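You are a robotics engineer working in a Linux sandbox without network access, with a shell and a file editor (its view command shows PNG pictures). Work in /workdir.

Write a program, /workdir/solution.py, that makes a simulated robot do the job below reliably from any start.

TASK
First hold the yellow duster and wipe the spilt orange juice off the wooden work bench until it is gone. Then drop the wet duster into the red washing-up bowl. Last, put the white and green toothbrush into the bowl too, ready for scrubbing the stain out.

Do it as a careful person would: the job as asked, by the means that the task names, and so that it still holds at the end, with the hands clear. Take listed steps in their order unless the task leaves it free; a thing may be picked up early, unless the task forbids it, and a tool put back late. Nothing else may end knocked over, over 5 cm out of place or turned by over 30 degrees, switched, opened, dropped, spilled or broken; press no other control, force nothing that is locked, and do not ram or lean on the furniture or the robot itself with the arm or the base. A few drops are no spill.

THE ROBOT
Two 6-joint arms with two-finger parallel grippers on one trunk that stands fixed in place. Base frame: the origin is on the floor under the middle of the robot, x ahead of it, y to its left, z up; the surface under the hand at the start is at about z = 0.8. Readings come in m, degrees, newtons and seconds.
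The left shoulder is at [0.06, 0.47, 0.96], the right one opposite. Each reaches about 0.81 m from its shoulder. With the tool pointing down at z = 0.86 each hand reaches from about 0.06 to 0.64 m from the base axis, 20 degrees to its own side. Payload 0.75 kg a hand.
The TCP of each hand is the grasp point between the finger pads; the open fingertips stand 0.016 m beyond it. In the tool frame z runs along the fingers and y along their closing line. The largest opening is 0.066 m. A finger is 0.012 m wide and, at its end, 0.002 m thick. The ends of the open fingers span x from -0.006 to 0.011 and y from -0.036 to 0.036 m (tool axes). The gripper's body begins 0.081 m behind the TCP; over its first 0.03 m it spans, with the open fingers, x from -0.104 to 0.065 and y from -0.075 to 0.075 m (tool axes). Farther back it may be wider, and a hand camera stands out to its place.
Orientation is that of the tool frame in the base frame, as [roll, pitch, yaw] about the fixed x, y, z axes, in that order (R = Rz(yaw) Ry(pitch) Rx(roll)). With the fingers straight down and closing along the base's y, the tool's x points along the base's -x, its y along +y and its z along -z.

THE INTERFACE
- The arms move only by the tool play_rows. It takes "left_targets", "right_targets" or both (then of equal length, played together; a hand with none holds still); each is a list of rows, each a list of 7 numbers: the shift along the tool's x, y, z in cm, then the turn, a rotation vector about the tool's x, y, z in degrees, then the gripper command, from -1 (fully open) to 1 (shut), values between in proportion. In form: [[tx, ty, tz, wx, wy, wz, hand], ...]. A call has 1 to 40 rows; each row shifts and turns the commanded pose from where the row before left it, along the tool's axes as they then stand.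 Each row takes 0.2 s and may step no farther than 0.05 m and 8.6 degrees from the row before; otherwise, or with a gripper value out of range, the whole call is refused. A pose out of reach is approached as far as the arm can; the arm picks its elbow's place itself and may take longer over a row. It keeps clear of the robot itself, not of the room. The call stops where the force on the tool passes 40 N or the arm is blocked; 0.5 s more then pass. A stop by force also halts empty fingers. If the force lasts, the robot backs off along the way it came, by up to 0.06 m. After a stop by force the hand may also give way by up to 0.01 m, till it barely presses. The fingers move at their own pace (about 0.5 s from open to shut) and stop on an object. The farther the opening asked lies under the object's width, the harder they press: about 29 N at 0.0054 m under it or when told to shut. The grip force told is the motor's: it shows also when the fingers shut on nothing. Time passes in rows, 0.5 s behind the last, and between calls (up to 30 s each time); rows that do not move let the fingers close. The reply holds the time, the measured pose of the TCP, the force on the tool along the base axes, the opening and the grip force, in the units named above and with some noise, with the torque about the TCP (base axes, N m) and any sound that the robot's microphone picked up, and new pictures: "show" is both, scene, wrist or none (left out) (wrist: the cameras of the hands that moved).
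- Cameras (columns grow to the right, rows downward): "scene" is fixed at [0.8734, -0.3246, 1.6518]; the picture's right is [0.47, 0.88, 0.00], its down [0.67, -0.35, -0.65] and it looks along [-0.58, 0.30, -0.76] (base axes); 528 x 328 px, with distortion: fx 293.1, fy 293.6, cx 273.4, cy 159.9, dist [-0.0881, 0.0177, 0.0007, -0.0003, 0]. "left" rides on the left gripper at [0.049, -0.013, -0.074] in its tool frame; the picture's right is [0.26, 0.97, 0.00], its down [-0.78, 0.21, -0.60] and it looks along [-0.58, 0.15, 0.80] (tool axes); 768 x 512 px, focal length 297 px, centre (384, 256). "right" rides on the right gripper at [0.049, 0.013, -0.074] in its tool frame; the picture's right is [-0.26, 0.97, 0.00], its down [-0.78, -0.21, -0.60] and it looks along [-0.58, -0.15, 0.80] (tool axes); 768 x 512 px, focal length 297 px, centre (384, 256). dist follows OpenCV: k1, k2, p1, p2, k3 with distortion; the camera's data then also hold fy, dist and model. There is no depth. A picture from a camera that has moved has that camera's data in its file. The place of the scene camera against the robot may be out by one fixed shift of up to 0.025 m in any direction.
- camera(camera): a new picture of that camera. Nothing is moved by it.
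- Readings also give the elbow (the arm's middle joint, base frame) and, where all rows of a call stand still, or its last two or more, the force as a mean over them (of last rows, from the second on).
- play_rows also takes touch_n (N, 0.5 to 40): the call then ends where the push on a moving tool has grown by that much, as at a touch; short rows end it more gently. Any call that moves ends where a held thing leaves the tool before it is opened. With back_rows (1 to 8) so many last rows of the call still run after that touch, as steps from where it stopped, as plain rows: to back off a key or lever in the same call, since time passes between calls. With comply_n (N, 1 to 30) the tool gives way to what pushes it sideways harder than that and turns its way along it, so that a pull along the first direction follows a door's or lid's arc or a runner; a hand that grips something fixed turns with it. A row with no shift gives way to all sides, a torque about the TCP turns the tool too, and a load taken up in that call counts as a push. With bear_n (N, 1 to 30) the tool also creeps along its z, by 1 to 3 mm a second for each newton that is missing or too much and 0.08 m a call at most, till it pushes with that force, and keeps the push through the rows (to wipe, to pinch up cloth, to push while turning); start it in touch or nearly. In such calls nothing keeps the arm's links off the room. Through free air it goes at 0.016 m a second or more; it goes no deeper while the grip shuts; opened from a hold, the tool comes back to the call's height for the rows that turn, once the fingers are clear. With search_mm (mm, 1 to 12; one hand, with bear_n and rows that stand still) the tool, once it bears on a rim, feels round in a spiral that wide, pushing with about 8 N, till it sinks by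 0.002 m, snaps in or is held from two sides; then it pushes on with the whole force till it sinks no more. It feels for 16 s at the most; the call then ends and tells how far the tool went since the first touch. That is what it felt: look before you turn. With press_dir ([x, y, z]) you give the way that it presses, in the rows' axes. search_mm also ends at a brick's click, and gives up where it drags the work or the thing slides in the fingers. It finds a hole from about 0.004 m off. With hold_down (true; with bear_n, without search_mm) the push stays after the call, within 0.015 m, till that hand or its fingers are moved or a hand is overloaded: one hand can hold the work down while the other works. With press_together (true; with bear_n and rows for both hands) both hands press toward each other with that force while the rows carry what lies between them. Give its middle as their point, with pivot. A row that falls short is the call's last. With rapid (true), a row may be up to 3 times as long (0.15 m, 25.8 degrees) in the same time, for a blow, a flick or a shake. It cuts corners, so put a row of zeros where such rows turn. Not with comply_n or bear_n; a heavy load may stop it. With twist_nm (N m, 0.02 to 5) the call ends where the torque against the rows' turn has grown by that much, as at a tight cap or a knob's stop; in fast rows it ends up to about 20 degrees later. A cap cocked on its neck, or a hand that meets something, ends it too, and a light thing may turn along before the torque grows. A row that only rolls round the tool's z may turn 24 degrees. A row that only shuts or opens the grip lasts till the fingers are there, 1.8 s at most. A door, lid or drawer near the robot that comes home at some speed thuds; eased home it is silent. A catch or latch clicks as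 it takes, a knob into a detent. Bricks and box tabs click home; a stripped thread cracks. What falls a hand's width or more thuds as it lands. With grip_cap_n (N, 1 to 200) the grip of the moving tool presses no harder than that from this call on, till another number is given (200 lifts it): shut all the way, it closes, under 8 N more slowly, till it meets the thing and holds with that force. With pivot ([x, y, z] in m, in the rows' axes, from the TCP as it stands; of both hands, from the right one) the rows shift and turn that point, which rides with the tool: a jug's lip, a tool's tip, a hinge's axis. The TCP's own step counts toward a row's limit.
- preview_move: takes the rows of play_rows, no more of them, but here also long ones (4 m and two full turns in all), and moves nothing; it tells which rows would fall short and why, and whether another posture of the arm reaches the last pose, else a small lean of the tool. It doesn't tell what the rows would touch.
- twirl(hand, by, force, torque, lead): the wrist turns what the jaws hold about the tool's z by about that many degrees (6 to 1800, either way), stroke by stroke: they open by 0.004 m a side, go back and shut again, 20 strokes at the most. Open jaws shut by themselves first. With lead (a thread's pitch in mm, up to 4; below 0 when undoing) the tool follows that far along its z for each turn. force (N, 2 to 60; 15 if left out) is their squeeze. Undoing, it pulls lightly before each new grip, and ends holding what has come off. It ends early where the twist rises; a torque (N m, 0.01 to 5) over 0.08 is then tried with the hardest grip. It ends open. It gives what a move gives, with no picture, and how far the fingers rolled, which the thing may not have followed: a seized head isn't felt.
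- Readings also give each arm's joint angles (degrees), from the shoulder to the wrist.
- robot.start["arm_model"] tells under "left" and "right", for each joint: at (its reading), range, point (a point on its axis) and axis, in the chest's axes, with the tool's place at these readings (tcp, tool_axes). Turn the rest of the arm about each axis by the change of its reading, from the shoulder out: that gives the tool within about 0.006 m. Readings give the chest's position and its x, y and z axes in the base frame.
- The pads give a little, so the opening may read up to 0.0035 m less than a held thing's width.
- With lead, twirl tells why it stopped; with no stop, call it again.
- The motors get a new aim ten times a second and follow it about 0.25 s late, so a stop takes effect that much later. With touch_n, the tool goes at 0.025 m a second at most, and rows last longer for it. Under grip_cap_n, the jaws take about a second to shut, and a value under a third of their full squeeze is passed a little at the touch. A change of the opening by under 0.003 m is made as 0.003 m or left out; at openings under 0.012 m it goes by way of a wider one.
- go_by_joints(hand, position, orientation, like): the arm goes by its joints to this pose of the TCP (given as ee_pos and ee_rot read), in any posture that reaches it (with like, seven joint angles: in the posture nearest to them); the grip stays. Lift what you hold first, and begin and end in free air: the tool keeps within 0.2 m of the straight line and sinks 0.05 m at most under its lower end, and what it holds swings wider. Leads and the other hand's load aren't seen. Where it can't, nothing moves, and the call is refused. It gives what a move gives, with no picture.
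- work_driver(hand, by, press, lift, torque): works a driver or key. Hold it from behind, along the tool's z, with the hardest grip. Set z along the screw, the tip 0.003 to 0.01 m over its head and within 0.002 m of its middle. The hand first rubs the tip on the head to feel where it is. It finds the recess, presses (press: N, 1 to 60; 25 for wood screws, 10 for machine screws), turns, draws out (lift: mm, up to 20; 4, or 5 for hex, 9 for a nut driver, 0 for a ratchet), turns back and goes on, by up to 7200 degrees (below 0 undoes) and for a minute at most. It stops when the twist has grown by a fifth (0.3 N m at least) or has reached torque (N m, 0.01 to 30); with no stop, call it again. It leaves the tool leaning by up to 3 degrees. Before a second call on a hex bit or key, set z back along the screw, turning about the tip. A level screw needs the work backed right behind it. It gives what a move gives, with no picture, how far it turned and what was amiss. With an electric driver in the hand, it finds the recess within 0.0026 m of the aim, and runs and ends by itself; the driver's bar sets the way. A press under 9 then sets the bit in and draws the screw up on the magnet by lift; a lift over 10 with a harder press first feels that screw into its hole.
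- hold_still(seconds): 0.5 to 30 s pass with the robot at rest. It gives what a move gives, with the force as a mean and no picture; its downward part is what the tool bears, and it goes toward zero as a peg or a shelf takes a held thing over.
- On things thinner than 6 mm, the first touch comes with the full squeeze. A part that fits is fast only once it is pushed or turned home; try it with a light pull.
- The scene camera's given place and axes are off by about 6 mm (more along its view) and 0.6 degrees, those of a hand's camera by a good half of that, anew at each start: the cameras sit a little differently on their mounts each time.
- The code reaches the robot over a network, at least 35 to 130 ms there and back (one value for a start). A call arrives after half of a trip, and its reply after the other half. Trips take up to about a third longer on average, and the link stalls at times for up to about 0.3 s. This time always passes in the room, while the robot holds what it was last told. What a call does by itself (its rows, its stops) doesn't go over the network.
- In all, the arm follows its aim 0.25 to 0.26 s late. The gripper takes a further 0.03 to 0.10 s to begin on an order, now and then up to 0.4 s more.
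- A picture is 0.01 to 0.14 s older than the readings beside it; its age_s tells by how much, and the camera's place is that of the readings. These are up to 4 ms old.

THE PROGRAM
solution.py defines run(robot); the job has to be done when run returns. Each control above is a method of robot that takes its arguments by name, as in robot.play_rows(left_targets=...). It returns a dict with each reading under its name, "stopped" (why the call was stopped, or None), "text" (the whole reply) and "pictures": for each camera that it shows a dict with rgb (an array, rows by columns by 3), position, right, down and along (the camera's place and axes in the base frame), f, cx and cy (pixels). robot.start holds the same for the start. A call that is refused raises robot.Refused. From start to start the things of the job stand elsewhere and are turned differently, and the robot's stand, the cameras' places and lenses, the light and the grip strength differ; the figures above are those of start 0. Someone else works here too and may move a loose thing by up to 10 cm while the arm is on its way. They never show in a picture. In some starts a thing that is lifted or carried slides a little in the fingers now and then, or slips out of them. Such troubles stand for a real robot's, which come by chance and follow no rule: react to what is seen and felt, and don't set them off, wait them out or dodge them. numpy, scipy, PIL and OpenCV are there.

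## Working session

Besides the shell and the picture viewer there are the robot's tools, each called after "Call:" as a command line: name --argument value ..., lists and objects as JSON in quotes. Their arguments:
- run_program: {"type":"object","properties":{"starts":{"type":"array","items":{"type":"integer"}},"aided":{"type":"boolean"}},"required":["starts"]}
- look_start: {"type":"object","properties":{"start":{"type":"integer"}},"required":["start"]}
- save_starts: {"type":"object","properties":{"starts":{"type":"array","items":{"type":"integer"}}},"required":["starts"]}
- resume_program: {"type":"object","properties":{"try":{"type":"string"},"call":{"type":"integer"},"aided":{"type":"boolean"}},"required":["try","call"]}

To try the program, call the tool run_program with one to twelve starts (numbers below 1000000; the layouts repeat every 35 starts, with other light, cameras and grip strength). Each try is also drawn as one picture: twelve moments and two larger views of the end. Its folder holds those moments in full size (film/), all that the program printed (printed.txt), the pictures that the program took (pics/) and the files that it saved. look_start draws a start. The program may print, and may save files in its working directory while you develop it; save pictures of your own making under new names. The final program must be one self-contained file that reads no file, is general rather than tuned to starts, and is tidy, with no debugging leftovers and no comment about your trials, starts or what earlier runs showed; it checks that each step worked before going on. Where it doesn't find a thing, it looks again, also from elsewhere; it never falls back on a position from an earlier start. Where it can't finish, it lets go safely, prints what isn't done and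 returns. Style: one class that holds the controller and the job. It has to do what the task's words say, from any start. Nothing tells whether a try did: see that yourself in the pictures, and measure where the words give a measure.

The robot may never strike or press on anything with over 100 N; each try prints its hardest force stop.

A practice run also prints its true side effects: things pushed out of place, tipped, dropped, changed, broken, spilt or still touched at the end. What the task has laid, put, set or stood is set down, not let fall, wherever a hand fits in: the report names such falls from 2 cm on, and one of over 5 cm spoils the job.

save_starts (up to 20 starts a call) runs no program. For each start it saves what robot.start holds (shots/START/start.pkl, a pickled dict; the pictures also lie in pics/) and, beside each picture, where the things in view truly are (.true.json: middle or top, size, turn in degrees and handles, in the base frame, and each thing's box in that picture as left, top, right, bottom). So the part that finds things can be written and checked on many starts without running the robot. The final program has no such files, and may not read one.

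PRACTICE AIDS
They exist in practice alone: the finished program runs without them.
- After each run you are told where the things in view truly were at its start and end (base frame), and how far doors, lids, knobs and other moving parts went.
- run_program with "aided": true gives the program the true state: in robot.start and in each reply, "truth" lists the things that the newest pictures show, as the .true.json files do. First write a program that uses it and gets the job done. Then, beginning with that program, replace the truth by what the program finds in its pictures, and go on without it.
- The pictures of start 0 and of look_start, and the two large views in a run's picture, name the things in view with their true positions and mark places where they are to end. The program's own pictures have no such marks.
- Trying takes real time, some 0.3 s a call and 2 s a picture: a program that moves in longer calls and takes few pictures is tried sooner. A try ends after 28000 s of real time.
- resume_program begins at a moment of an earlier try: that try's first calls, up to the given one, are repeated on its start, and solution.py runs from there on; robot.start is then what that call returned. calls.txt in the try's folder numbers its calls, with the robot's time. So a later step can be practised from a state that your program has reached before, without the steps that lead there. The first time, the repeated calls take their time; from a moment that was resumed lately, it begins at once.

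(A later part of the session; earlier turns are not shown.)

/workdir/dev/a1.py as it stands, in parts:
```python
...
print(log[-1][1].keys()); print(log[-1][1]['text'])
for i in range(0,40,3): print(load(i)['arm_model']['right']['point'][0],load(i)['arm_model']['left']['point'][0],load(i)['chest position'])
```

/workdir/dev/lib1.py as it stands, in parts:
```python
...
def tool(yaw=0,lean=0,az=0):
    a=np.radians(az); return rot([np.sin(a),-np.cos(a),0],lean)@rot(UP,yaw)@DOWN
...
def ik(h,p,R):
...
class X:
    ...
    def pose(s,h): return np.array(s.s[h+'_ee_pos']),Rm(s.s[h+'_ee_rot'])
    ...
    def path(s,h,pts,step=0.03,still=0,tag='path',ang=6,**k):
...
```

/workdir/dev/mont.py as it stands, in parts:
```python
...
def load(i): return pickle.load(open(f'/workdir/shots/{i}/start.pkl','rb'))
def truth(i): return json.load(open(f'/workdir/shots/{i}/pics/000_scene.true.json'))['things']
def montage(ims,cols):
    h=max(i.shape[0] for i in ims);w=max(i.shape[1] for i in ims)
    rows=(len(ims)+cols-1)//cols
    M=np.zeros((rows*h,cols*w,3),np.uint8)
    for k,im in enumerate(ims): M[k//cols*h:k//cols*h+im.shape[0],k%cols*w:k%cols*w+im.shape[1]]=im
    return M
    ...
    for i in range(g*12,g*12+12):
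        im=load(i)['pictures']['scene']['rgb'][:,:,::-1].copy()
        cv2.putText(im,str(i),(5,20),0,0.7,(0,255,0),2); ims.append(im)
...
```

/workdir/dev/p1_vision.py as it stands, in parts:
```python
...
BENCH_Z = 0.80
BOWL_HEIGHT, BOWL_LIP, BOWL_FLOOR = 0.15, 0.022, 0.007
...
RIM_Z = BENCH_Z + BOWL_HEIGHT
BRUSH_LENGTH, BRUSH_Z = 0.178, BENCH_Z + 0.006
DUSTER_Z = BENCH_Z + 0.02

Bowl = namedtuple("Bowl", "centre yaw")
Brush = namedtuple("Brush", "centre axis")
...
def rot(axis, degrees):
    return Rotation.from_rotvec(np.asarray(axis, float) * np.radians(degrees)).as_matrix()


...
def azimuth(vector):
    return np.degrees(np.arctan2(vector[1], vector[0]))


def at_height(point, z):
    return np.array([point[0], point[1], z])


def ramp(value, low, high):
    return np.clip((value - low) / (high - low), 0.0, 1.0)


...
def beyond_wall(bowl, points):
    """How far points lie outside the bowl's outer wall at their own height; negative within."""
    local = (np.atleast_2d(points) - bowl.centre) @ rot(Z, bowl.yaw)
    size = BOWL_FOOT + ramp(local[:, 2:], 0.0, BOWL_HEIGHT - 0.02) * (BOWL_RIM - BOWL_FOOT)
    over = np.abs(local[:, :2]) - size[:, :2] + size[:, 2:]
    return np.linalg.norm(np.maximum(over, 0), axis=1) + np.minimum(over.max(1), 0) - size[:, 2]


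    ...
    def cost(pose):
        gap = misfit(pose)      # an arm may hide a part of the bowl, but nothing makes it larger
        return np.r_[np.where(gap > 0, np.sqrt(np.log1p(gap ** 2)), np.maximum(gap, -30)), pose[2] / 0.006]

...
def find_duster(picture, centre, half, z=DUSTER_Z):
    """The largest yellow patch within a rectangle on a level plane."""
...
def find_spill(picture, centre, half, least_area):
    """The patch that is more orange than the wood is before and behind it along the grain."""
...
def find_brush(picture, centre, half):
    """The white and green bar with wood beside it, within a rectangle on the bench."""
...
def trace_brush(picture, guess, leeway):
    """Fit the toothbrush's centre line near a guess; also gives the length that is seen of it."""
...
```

View /workdir/runs/005_start7/film.png

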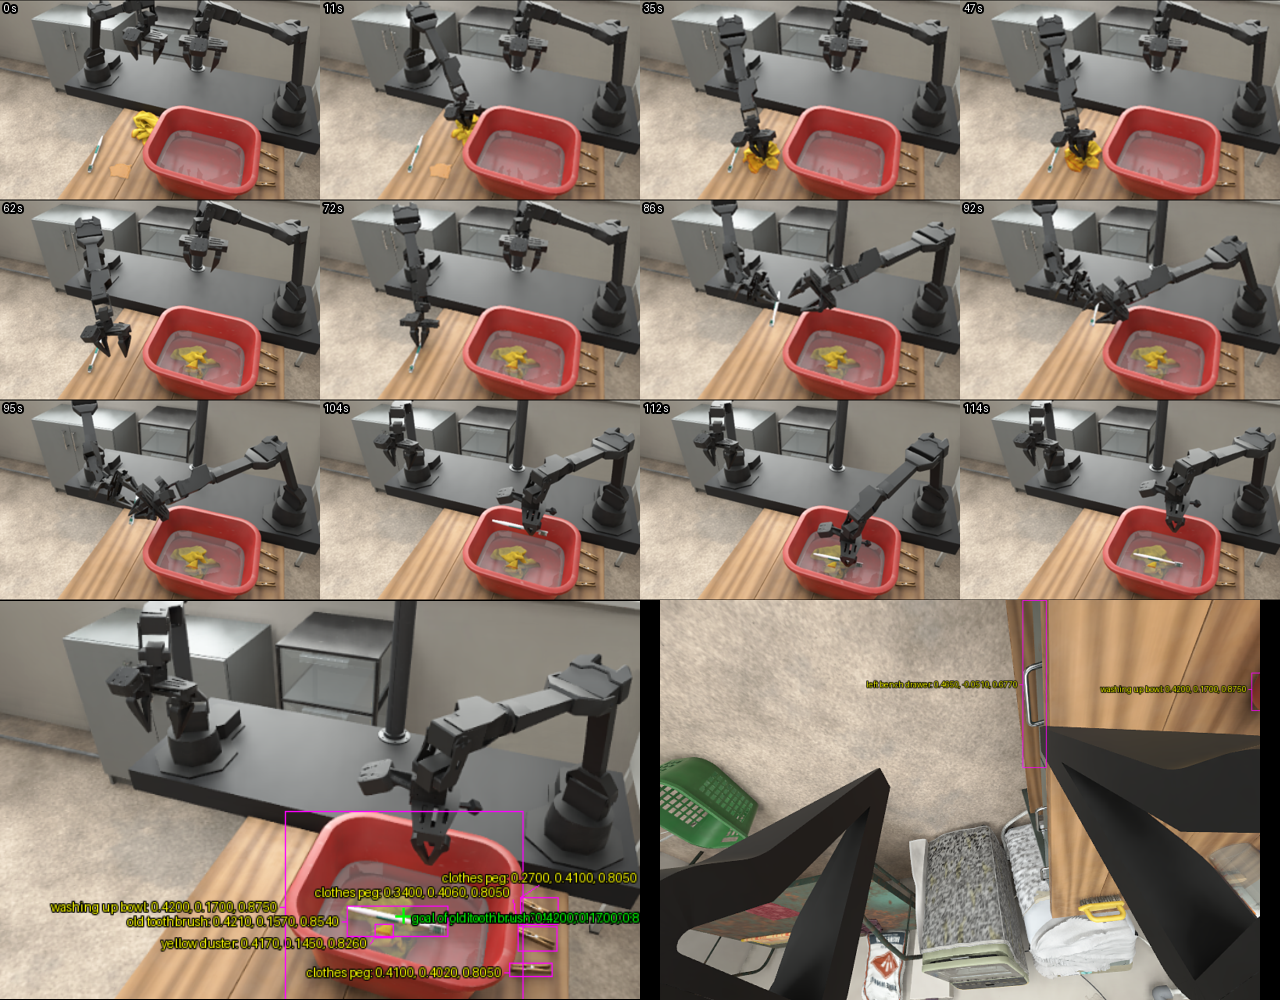

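```bash
cd /workdir; python - <<'E'
import sys; sys.path.insert(0,'dev')
from mont import *
for i in range(35):
    T={t['name']:t for t in truth(i)}
    D=np.array(T['yellow duster']['centre']);B=T['washing up bowl'];t=T['old toothbrush']
    print(i,'D',D[:2],'T-D',(np.array(t['centre'])-D)[:2].round(3),t['yaw'],'B-D',(np.array(B['centre'])-D)[:2].round(3),B['yaw'], [(k,(np.array(v['centre'])-D)[:2].round(2).tolist()) for k,v in T.items() if k not in('yellow duster','washing up bowl','old toothbrush')][:2])
print(json.dumps(truth(0))[:1500])
E
```

```text
0 D [ 0.291 -0.143] T-D [ 0.245 -0.097] -11.0 B-D [0.069 0.259] -177.0 [('clothes peg', [0.05, 0.5])]
1 D [ 0.291 -0.093] T-D [ 0.358 -0.101] 167.0 B-D [0.077 0.278] 3.0 []
2 D [ 0.291 -0.093] T-D [ 0.333 -0.052] -96.0 B-D [0.129 0.263] -90.0 [('clothes peg', [-0.02, 0.5])]
3 D [ 0.391 -0.093] T-D [ 0.308 -0.105] -1.0 B-D [0.157 0.268] -179.0 []
4 D [ 0.291 -0.143] T-D [ 0.385 -0.083] -137.0 B-D [0.129 0.263] -90.0 [('clothes peg', [-0.02, 0.5])]
5 D [ 0.341 -0.143] T-D [ 0.324 -0.113] -2.0 B-D [0.231 0.251] -179.0 [('clothes peg', [-0.02, 0.5])]
6 D [ 0.341 -0.093] T-D [ 0.336 -0.07 ] -83.0 B-D [0.135 0.277] 1.0 [('clothes peg', [0.05, 0.5])]
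7 D [ 0.291 -0.093] T-D [ 0.194 -0.133] 15.0 B-D [0.129 0.263] -90.0 [('clothes peg', [0.05, 0.5])]
8 D [ 0.291 -0.093] T-D [ 0.388 -0.075] -118.0 B-D [0.098 0.26 ] 4.0 [('clothes peg', [0.05, 0.5])]
9 D [ 0.391 -0.093] T-D [ 0.258 -0.082] -3.0 B-D [0.129 0.263] -90.0 []
10 D [ 0.341 -0.143] T-D [ 0.338 -0.09 ] 169.0 B-D [0.129 0.263] -90.0 [('clothes peg', [0.05, 0.5])]
11 D [ 0.341 -0.143] T-D [ 0.355 -0.089] 124.0 B-D [0.129 0.263] -90.0 [('clothes peg', [0.05, 0.5])]
12 D [ 0.291 -0.143] T-D [ 0.362 -0.074] 75.0 B-D [0.129 0.263] -90.0 [('clothes peg', [-0.02, 0.5])]
13 D [ 0.291 -0.043] T-D [ 0.369 -0.102] -1.0 B-D [0.129 0.263] -90.0 [('clothes peg', [0.12, 0.5])]
14 D [ 0.291 -0.143] T-D [ 0.281 -0.121] -169.0 B-D [0.083 0.263] 3.0 [('clothes peg', [-0.02, 0.5])]
15 D [ 0.291 -0.043] T-D [ 0.315 -0.039] 96.0 B-D [0.145 0.265] -5.0 [('clothes peg', [-0.02, 0.5])]
16 D [ 0.291 -0.093] T-D [ 0.366 -0.096] 177.0 B-D [0.129 0.263] -90.0 [('clothes peg', [-0.02, 0.5])]
17 D [ 0.291 -0.143] T-D [ 0.346 -0.122] -29.0 B-D [0.129 0.263] -90.0 [('clothes peg', [0.12, 0.5])]
18 D [ 0.291 -0.093] T-D [ 0.37  -0.107] 16.0 B-D [0.118 0.259] -176.0 [('clothes peg', [0.05, 0.5])]
19 D [ 0.291 -0.043] T-D [ 0.311 -0.021] -94.0 B-D [0.129 0.263] -90.0 [('clothes peg', [-0.02, 0.5])]
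20 D [ 0.291 -0.193] T-D [ 0.176 -0.14 ] 9.0 B-D [0.171 0.253] 2.0 [('clothes peg', [0.12, 0.5])]
21 D [ 0.291 -0.093] T-D [ 0.213 -0.113] -180.0 B-D [0.129 0.263] -90.0 [('clothes peg', [0.05, 0.5])]
22 D [ 0.341 -0.143] T-D [ 0.362 -0.103] -127.0 B-D [0.234 0.273] -177.0 [('clothes peg', [0.05, 0.5])]
23 D [ 0.291 -0.093] T-D [ 0.234 -0.109] -158.0 B-D [0.129 0.263] -90.0 [('clothes peg', [-0.02, 0.5])]
24 D [ 0.341 -0.143] T-D [ 0.184 -0.136] -6.0 B-D [0.154 0.276] 0.0 [('clothes peg', [0.05, 0.5])]
25 D [0.291 0.507] T-D [ 0.343 -0.009] -75.0 B-D [0.129 0.263] -90.0 []
26 D [ 0.291 -0.093] T-D [ 0.354 -0.148] -175.0 B-D [0.106 0.257] -2.0 []
27 D [ 0.291 -0.093] T-D [ 0.302 -0.086] 1.0 B-D [0.129 0.263] -90.0 [('clothes peg', [-0.02, 0.5])]
28 D [ 0.291 -0.093] T-D [ 0.355 -0.088] -80.0 B-D [0.135 0.275] -1.0 [('clothes peg', [0.05, 0.5])]
29 D [ 0.291 -0.143] T-D [ 0.283 -0.109] -177.0 B-D [0.121 0.274] 0.0 [('clothes peg', [0.05, 0.5])]
30 D [ 0.291 -0.093] T-D [ 0.337 -0.014] 66.0 B-D [0.129 0.263] -90.0 [('clothes peg', [-0.02, 0.5])]
31 D [ 0.291 -0.193] T-D [ 0.367 -0.032] -105.0 B-D [0.129 0.263] -90.0 [('clothes peg', [-0.02, 0.5])]
32 D [ 0.341 -0.143] T-D [ 0.32  -0.088] -97.0 B-D [0.17 0.25] -179.0 [('clothes peg', [0.05, 0.5])]
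33 D [ 0.291 -0.093] T-D [ 0.343 -0.046] 75.0 B-D [0.129 0.263] -90.0 [('clothes peg', [-0.02, 0.5])]
34 D [ 0.291 -0.093] T-D [ 0.377 -0.077] -6.0 B-D [0.129 0.263] -90.0 [('clothes peg', [-0.02, 0.5])]
[{"name": "yellow duster", "centre": [0.291, -0.143, 0.814], "corners": [[0.394, -0.111, 0.802], [0.276, -0.047, 0.801], [0.176, -0.209, 0.788], [0.251, -0.229, 0.804]], "top_z": 0.849, "own_corners": [[0.394, -0.111, 0.802], [0.368, -0.18, 0.81], [0.176, -0.209, 0.788], [0.276, -0.047, 0.801]], "lies_open": 0.32, "box": [212, 175, 263, 212]}, {"name": "washing up bowl", "centre": [0.36, 0.116, 0.875], "size": [0.36, 0.32, 0.15], "yaw": -177.0, "tilt": 0, "foot_top_z": [0.8, 0.95], "box": [259, 112, 379, 217]}, {"name": "old toothbrush", "centre": [0.536, -0.24, 0.808], "size": [0.178, 0.012, 0.016], "yaw": -11.0, "tilt": 0, "foot_top_z": [0.8, 0.816], "box": [237, 237, 253, 294]}, {"name": "clothes peg", "centre": [0.27, 0.36, 0.805], "size": [0.072, 0.012, 0.01], "yaw": -111.0, "tilt": 0, "foot_top_z": [0.8, 0.81]}, {"name": "clothes peg", "centre": [0.34, 0.356, 0.805], "size": [0.072, 0.012, 0.01], "yaw": -103.0, "tilt": 0, "foot_top_z": [0.8, 0.81]}]
```

```bash
cd /workdir/dev; cat > tc.py <<'E'
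import pickle,sys,glob
from p1_vision import *
from mont import montage,load
for i in (0,5,12,25,33): s=load(i); print(i,s['chest position'],s['chest axes'][0],np.round(s['arm_model']['right']['joints'][0]['point'],3) if 'joints' in s['arm_model']['right'] else list(s['arm_model']['right'].keys()))
L=pickle.load(open('/workdir/runs/005_start7/log.pkl','rb'))
D=np.array([0.291,-0.093,0.8]); S=D+[0.238,-0.012,0]; T=np.array([0.485,-0.226,0.806]); u=rot(Z,15)@X
mm=lambda v:np.round(np.asarray(v)[:2]*1000).astype(int).tolist()
ims=[]
for n in (1,2,10,18,23,24,25,29,31):
    p=L[n-1][1]['pictures']['right']
    sp=find_spill(p,S,(0.16,0.14),0.0001); du=find_duster(p,D,(0.2,0.2)); br=find_brush(p,T,(0.16,0.16)); tr=trace_brush(p,Brush(T+[0,0.008,0],u),0.02)
    print(n,'S',sp and (mm(sp.centre-S),round(sp.area*1e4,1)),'D',du and (mm(du.centre-D),round(du.area*1e4)),'T',br and (mm(rot(Z,-15)@(br.centre-T)),round(azimuth(br.axis))),'tr',tr and (mm(rot(Z,-15)@(tr[0].centre-T)),round(azimuth(tr[0].axis)),round(tr[1],3)))
    im=cv2.resize(p['rgb'][:,:,::-1],(512,341),interpolation=cv2.INTER_AREA); cv2.putText(im,str(n),(5,20),0,0.7,(0,255,0),2); ims.append(im)
cv2.imwrite('s.png',montage(ims,3))
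E
python tc.py
```

```text
0 [0.0001, -0.0001, 0.9599] [1.0, -0.0002, 0.0] ['at', 'range', 'point', 'axis', 'slides', 'tcp', 'tool_axes']
5 [0.0001, 0.0002, 0.96] [1.0, 0.0, 0.0] ['at', 'range', 'point', 'axis', 'slides', 'tcp', 'tool_axes']
12 [0.0002, 0.0, 0.96] [1.0, -0.0002, 0.0] ['at', 'range', 'point', 'axis', 'slides', 'tcp', 'tool_axes']
25 [-0.0002, 0.0, 0.9601] [1.0, 0.0, 0.0] ['at', 'range', 'point', 'axis', 'slides', 'tcp', 'tool_axes']
33 [-0.0002, 0.0, 0.9602] [1.0, -0.0002, 0.0] ['at', 'range', 'point', 'axis', 'slides', 'tcp', 'tool_axes']
1 S ([-5, 9], np.float64(18.2)) D None T None tr ([48, -1], 16, np.float64(0.08))
2 S ([-14, 9], np.float64(38.0)) D ([-8, -1], 141) T ([38, 3], 11) tr ([39, 3], 11, np.float64(0.119))
10 S None D ([190, -116], 24) T None tr None
18 S None D ([191, -118], 21) T None tr None
23 S None D None T None tr ([49, -1], 17, np.float64(0.076))
24 S None D None T ([-2, 5], 16) tr ([-1, 5], 16, np.float64(0.186))
25 S None D None T ([19, -1], 15) tr ([19, -1], 15, np.float64(0.155))
29 S None D None T ([13, -4], 14) tr ([13, -4], 14, np.float64(0.192))
31 S ([-101, -57], np.float64(16.0)) D None T ([19, -5], 14) tr ([14, -5], 14, np.float64(0.213))
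```

View /workdir/dev/s.png

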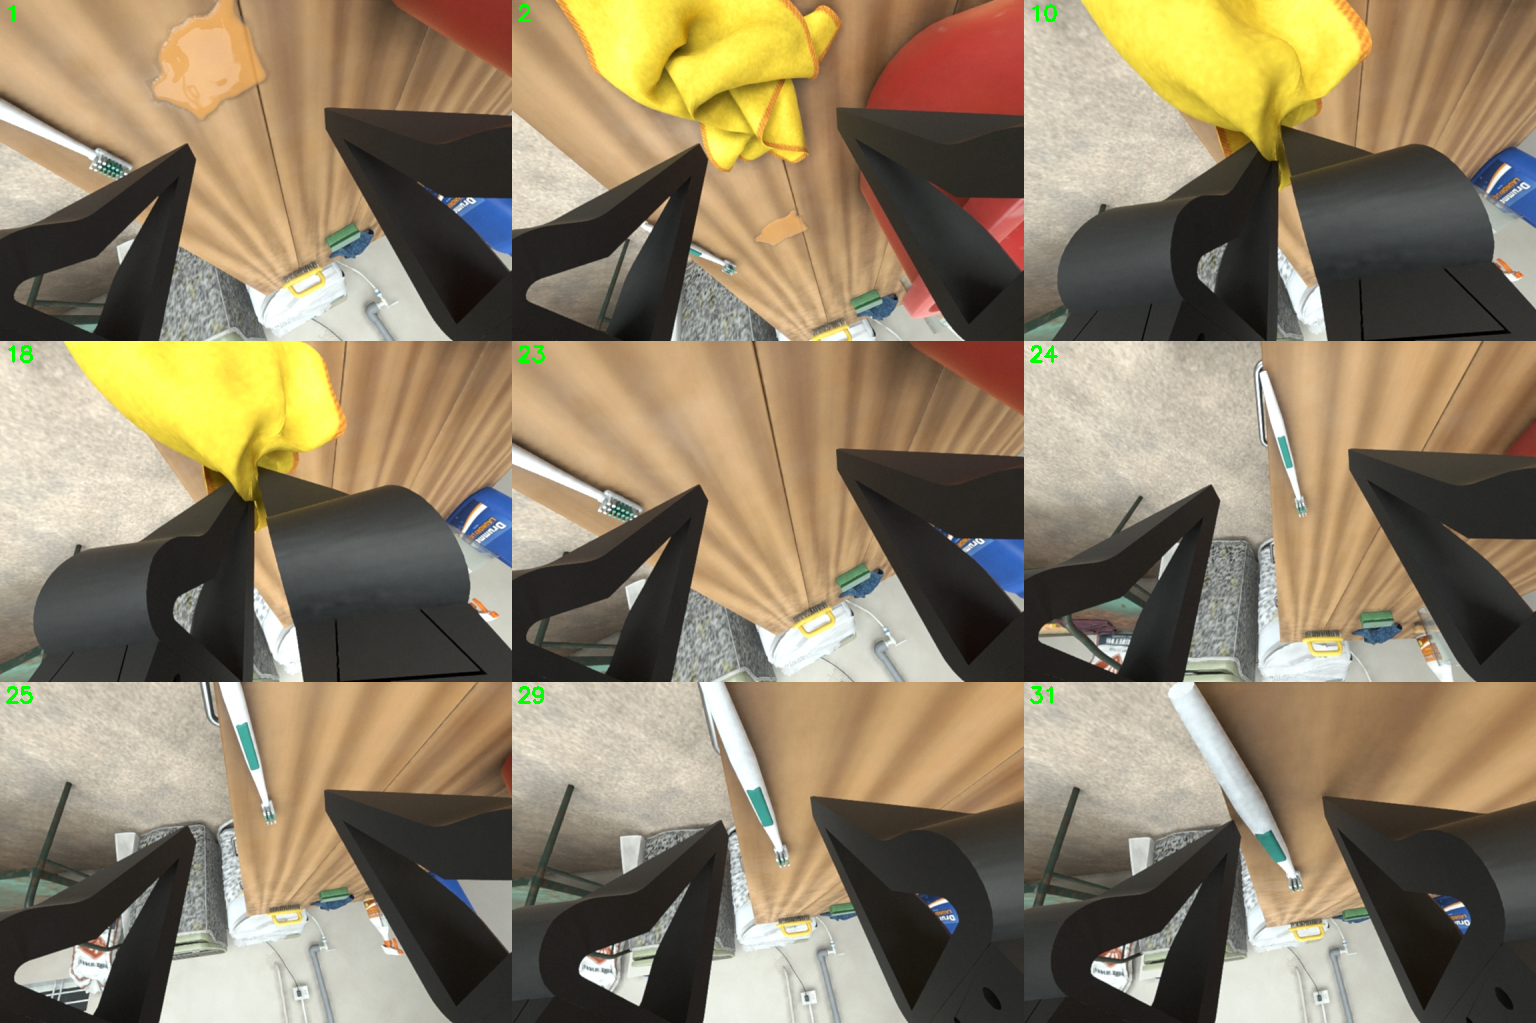

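```bash
cd /workdir/dev; cat > p2_arm.py <<'E'


# -------------------------------------------------------------------- arms

def tool_axes(heading, pitch=0.0, roll=0.0):
    """Fingers down, camera facing the heading; pitch swings the tips forward, roll to the left."""
    return rot(Z, heading) @ rot(X, roll) @ rot(Y, -pitch) @ np.diag([-1.0, 1.0, -1.0])


def tips_at(point, axes):
    """The pose that has the middle of the finger pads' ends at a point."""
    return Pose(point - axes @ PAD, axes)


def shifted(pose, shift):
    return Pose(pose.position + shift, pose.axes)


def drawn_back(pose, distance):
    return shifted(pose, -distance * pose.axes[:, 2])


def turn_between(start, end):
    """The rotation vector (degrees, tool axes) that leads from one pose to another."""
    return Rotation.from_matrix(start.axes.T @ end.axes).as_rotvec(degrees=True)


def straight(start, end, step):
    """Poses along a straight line, at most one row apart."""
    shift, turn = end.position - start.position, turn_between(start, end)
    count = int(max(np.linalg.norm(shift) / step, np.linalg.norm(turn) / 8.5)) + 1
    return [Pose(start.position + shift * part, start.axes @ rot(turn, part))
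            for part in np.arange(1, count + 1) / count]


def joints_at(hand, pose):
    """Swing, upper-arm pitch, elbow bend and the three wrist angles that give a pose."""
    wrist = drawn_back(pose, HAND_LENGTH).position - SHOULDER[hand]
    cosine = (wrist @ wrist - UPPER_ARM ** 2 - FOREARM ** 2) / (2 * UPPER_ARM * FOREARM)
    bend = np.arccos(np.clip(cosine, -1, 1))
    pitch = (np.arctan2(np.hypot(*wrist[:2]), wrist[2])
             - np.arctan2(FOREARM * np.sin(bend), UPPER_ARM + FOREARM * np.cos(bend)))
    rest = (rot(Z, azimuth(wrist)) @ rot(Y, np.degrees(pitch + bend))).T @ pose.axes
    return np.r_[azimuth(wrist), np.degrees([pitch, bend, np.arctan2(rest[1, 2], rest[0, 2]),
                                             np.arccos(np.clip(rest[2, 2], -1, 1)),
                                             np.arctan2(rest[2, 1], -rest[2, 0])])]


def pose_at(hand, joints):
    upper = rot(Z, joints[0]) @ rot(Y, joints[1])
    lower = upper @ rot(Y, joints[2])
    axes = lower @ Rotation.from_euler("ZYZ", joints[3:], degrees=True).as_matrix()
    return Pose(SHOULDER[hand] + UPPER_ARM * upper[:, 2] + FOREARM * lower[:, 2] + HAND_LENGTH * axes[:, 2], axes)


def strain(hand, pose):
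    """The cost of a pose for the arm: a stretched elbow or a straight wrist; infinite out of reach."""
    joints = joints_at(hand, pose)
    if (joints < JOINT_RANGE[0]).any() or (joints > JOINT_RANGE[1]).any():
        return np.inf
    return 3 * ramp(joints[2], 55, 30) ** 2 + 2 * ramp(joints[4], 30, 12) ** 2


def hand_points():
    """Points that fill the open fingers, the rail, the camera's mount and the wrist (tool frame)."""
    def block(x, y, z):
        return list(product(*(np.linspace(a, b, int((b - a) / 0.02) + 2) for a, b in (x, y, z))))

    fingers = [block((-x, x), (-y, y), (z, z))
               for x, y, z in np.linspace([0.011, 0.036, 0.016], [0.025, 0.065, -0.064], 5)]
    return np.vstack([*fingers, block((-0.035, 0.035), (-0.08, 0.08), (-0.12, -0.081)),
                      block((-0.108, 0.068), (-0.03, 0.03), (-0.12, -0.081)),
                      block((-0.04, 0.04), (-0.04, 0.04), (-0.2, -0.14))])


def off_bowl(bowl, points):
    """How near the points come to the bowl's wall, from inside, outside or above."""
    beside = np.abs(beyond_wall(bowl, points) + BOWL_LIP / 2) - BOWL_LIP / 2
    above = points[:, 2] - RIM_Z
    return np.where(above > 0, np.hypot(np.maximum(beside, 0), above), beside).min()


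def off_brush(brush, point):
    """The level distance from a point to the toothbrush."""
    along = np.clip((point - brush.centre) @ brush.axis, -BRUSH_LENGTH / 2, BRUSH_LENGTH / 2)
    return np.linalg.norm((point - brush.centre - along * brush.axis)[:2])


def cheapest(options, cost):
    """Of (price, option) pairs the option with the least price plus cost; None if all are infinite."""
    best, least = None, np.inf
    for price, option in sorted(options, key=lambda pair: pair[0]):
        if price >= least:
            break
        total = price + cost(option)
        if total < least:
            best, least = option, total
    return best
E
python - <<'E'
import re
s=open('/workdir/dev/p1_vision.py').read()
s=s.replace('''DUSTER_Z = BENCH_Z + 0.02

Bowl =''','''DUSTER_Z, DUSTER_HANG = BENCH_Z + 0.02, 0.19

# The robot (m, degrees). PAD, SIGHT and a held thing's points are in the tool frame.
SHOULDER = {"left": np.array([0.06, 0.47, 0.96]), "right": np.array([0.06, -0.47, 0.96])}
OTHER = {"left": "right", "right": "left"}
UPPER_ARM, FOREARM, HAND_LENGTH = 0.3059, 0.300, 0.1997
JOINT_RANGE = np.array([[-120, -60, 30, -165, 12, -165], [120, 79, 155, 165, 120, 165]])
PAD, SIGHT = np.array([0.003, 0.0, 0.011]), np.array([-0.34, 0.0, 0.94])
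FULL_OPENING = 0.066

Pose = namedtuple("Pose", "position axes")
Hold = namedtuple("Hold", "pitch offset")
Bowl =''')
open('/workdir/dev/p1_vision.py','w').write(s)
E
cat p1_vision.py p2_arm.py > base.py
cat > tg.py <<'E'
from base import *
from mont import truth
import lib1,time
R=tool_axes(20,30,10); p=np.array([0.5,-0.2,0.85]); q=joints_at('right',Pose(p,R)); print(q.round(1),lib1.ik('right',p,R)[0].round(1),pose_at('right',q).position,np.abs(pose_at('right',q).axes-R).max())
print(np.abs(tool_axes(15,30,70)-rot(Z,15)@rot(X,70)@lib1.tool(0,30,0)).max(), tool_axes(0,0,20)[:,2], len(hand_points()))
t=time.time(); [strain('right',Pose(p,R)) for _ in range(1000)]; print(time.time()-t)
H=hand_points(); b=Bowl(np.array([0.42,0.17,0.8]),0)
t=time.time(); [off_bowl(b,p+H@R.T) for _ in range(1000)]; print(time.time()-t)
for i in range(35):
    T={t['name']:t for t in truth(i)}; t=T['old toothbrush']; c=at_height(t['centre'],BRUSH_Z); h='left' if i==25 else 'right'
    def mk(o): end,off,pi,ro,sk=o; a=t['yaw']+end; return tips_at(c-off*rot(Z,a)@X,tool_axes(a+sk,pi,ro))
    good=[((abs(o[2]-15)/20)**2+(o[3]/10)**2+(o[4]/12)**2,o) for o in product((0,180),(0.04,),range(0,41,5),range(-20,21,5),range(-24,25,8))]
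    o=cheapest(good,lambda o:strain(h,mk(o)))
    print(i,round(np.linalg.norm((c-SHOULDER[h])[:2]),3),round((t['yaw']-azimuth(c-SHOULDER[h])+90)%180-90),o,o and joints_at(h,mk(o)).round().astype(int).tolist())
E
python tg.py
```

```text
[30.2 35.7 93.1  9.9 20.2  4.6] [ 30.2  24.4 104.4   9.9  20.2   4.6] [ 0.5  -0.2   0.85] 2.220446049250313e-16
0.0 [ 0.          0.34202014 -0.93969262] 708
0.04708242416381836
0.10095715522766113
0 0.529 -37 (0, 0.04, 15, 0, 0) [33, 44, 81, -15, 45, 53]
1 0.65 -38 (180, 0.04, 25, 5, 0) [32, 61, 51, -19, 48, 56]
2 0.651 54 (180, 0.04, 30, -5, -8) [20, 63, 48, 29, 51, -72]
3 0.694 -24 (0, 0.04, 35, 0, 0) [30, 64, 48, -27, 40, 47]
4 0.663 21 (180, 0.04, 25, 0, 0) [17, 61, 50, 15, 47, -34]
5 0.642 -21 (0, 0.04, 20, 0, 0) [24, 59, 52, -11, 51, 31]
6 0.689 71 (180, 0.04, 35, -15, -16) [16, 72, 33, 34, 51, -86]
7 0.49 -15 (0, 0.04, 15, 0, 0) [33, 35, 96, -8, 34, 24]
8 0.689 36 (180, 0.04, 35, -5, 0) [18, 65, 46, 30, 44, -64]
9 0.659 -30 (0, 0.04, 25, 0, 0) [33, 62, 48, -19, 51, 46]
10 0.663 -32 (180, 0.04, 25, 5, 0) [26, 62, 49, -15, 47, 47]
11 0.679 -77 (180, 0.04, 30, 20, 16) [30, 69, 38, -30, 48, 91]
12 0.645 52 (0, 0.04, 30, -5, 0) [12, 63, 48, 30, 54, -79]
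13 0.682 -29 (0, 0.04, 30, 5, 0) [34, 63, 48, -19, 43, 48]
14 0.552 -11 (180, 0.04, 15, 0, 0) [24, 44, 80, -5, 41, 16]
15 0.67 61 (0, 0.04, 35, -10, -8) [24, 67, 42, 36, 51, -85]
16 0.66 -28 (180, 0.04, 25, 0, 0) [31, 62, 48, -18, 50, 44]
17 0.612 -49 (0, 0.04, 20, 0, 0) [28, 60, 50, -19, 60, 66]
18 0.659 -8 (0, 0.04, 25, 0, 0) [26, 58, 56, -6, 41, 14]
19 0.677 49 (180, 0.04, 35, -5, -8) [27, 66, 45, 33, 48, -71]
20 0.429 -10 (0, 0.04, 15, 0, 0) [21, 27, 111, -7, 28, 18]
21 0.517 -31 (180, 0.04, 15, 0, 0) [37, 41, 86, -13, 42, 46]
22 0.681 34 (180, 0.04, 30, -5, 0) [12, 64, 46, 22, 46, -54]
23 0.537 -8 (180, 0.04, 15, 0, 0) [32, 42, 84, -4, 39, 12]
24 0.503 -28 (0, 0.04, 15, 0, 0) [28, 39, 90, -13, 39, 44]
25 0.575 -78 (0, 0.04, 15, 5, 0) [12, 60, 51, -16, 65, 94]
26 0.628 -16 (180, 0.04, 15, 0, 0) [24, 59, 53, -6, 55, 22]
27 0.607 -28 (0, 0.04, 15, 0, 0) [33, 56, 58, -10, 54, 37]
28 0.653 74 (180, 0.04, 25, -15, -8) [16, 67, 39, 25, 55, -90]
29 0.558 -20 (180, 0.04, 15, 0, 0) [27, 46, 76, -9, 44, 29]
30 0.674 33 (0, 0.04, 30, -5, 0) [26, 63, 49, 22, 44, -55]
31 0.646 53 (180, 0.04, 30, -5, 0) [12, 64, 46, 30, 55, -79]
32 0.647 61 (180, 0.04, 30, -5, -8) [11, 66, 43, 30, 57, -79]
33 0.663 45 (0, 0.04, 30, -5, 0) [21, 64, 46, 28, 51, -70]
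34 0.678 -32 (0, 0.04, 30, 5, 0) [33, 63, 48, -22, 44, 52]
```

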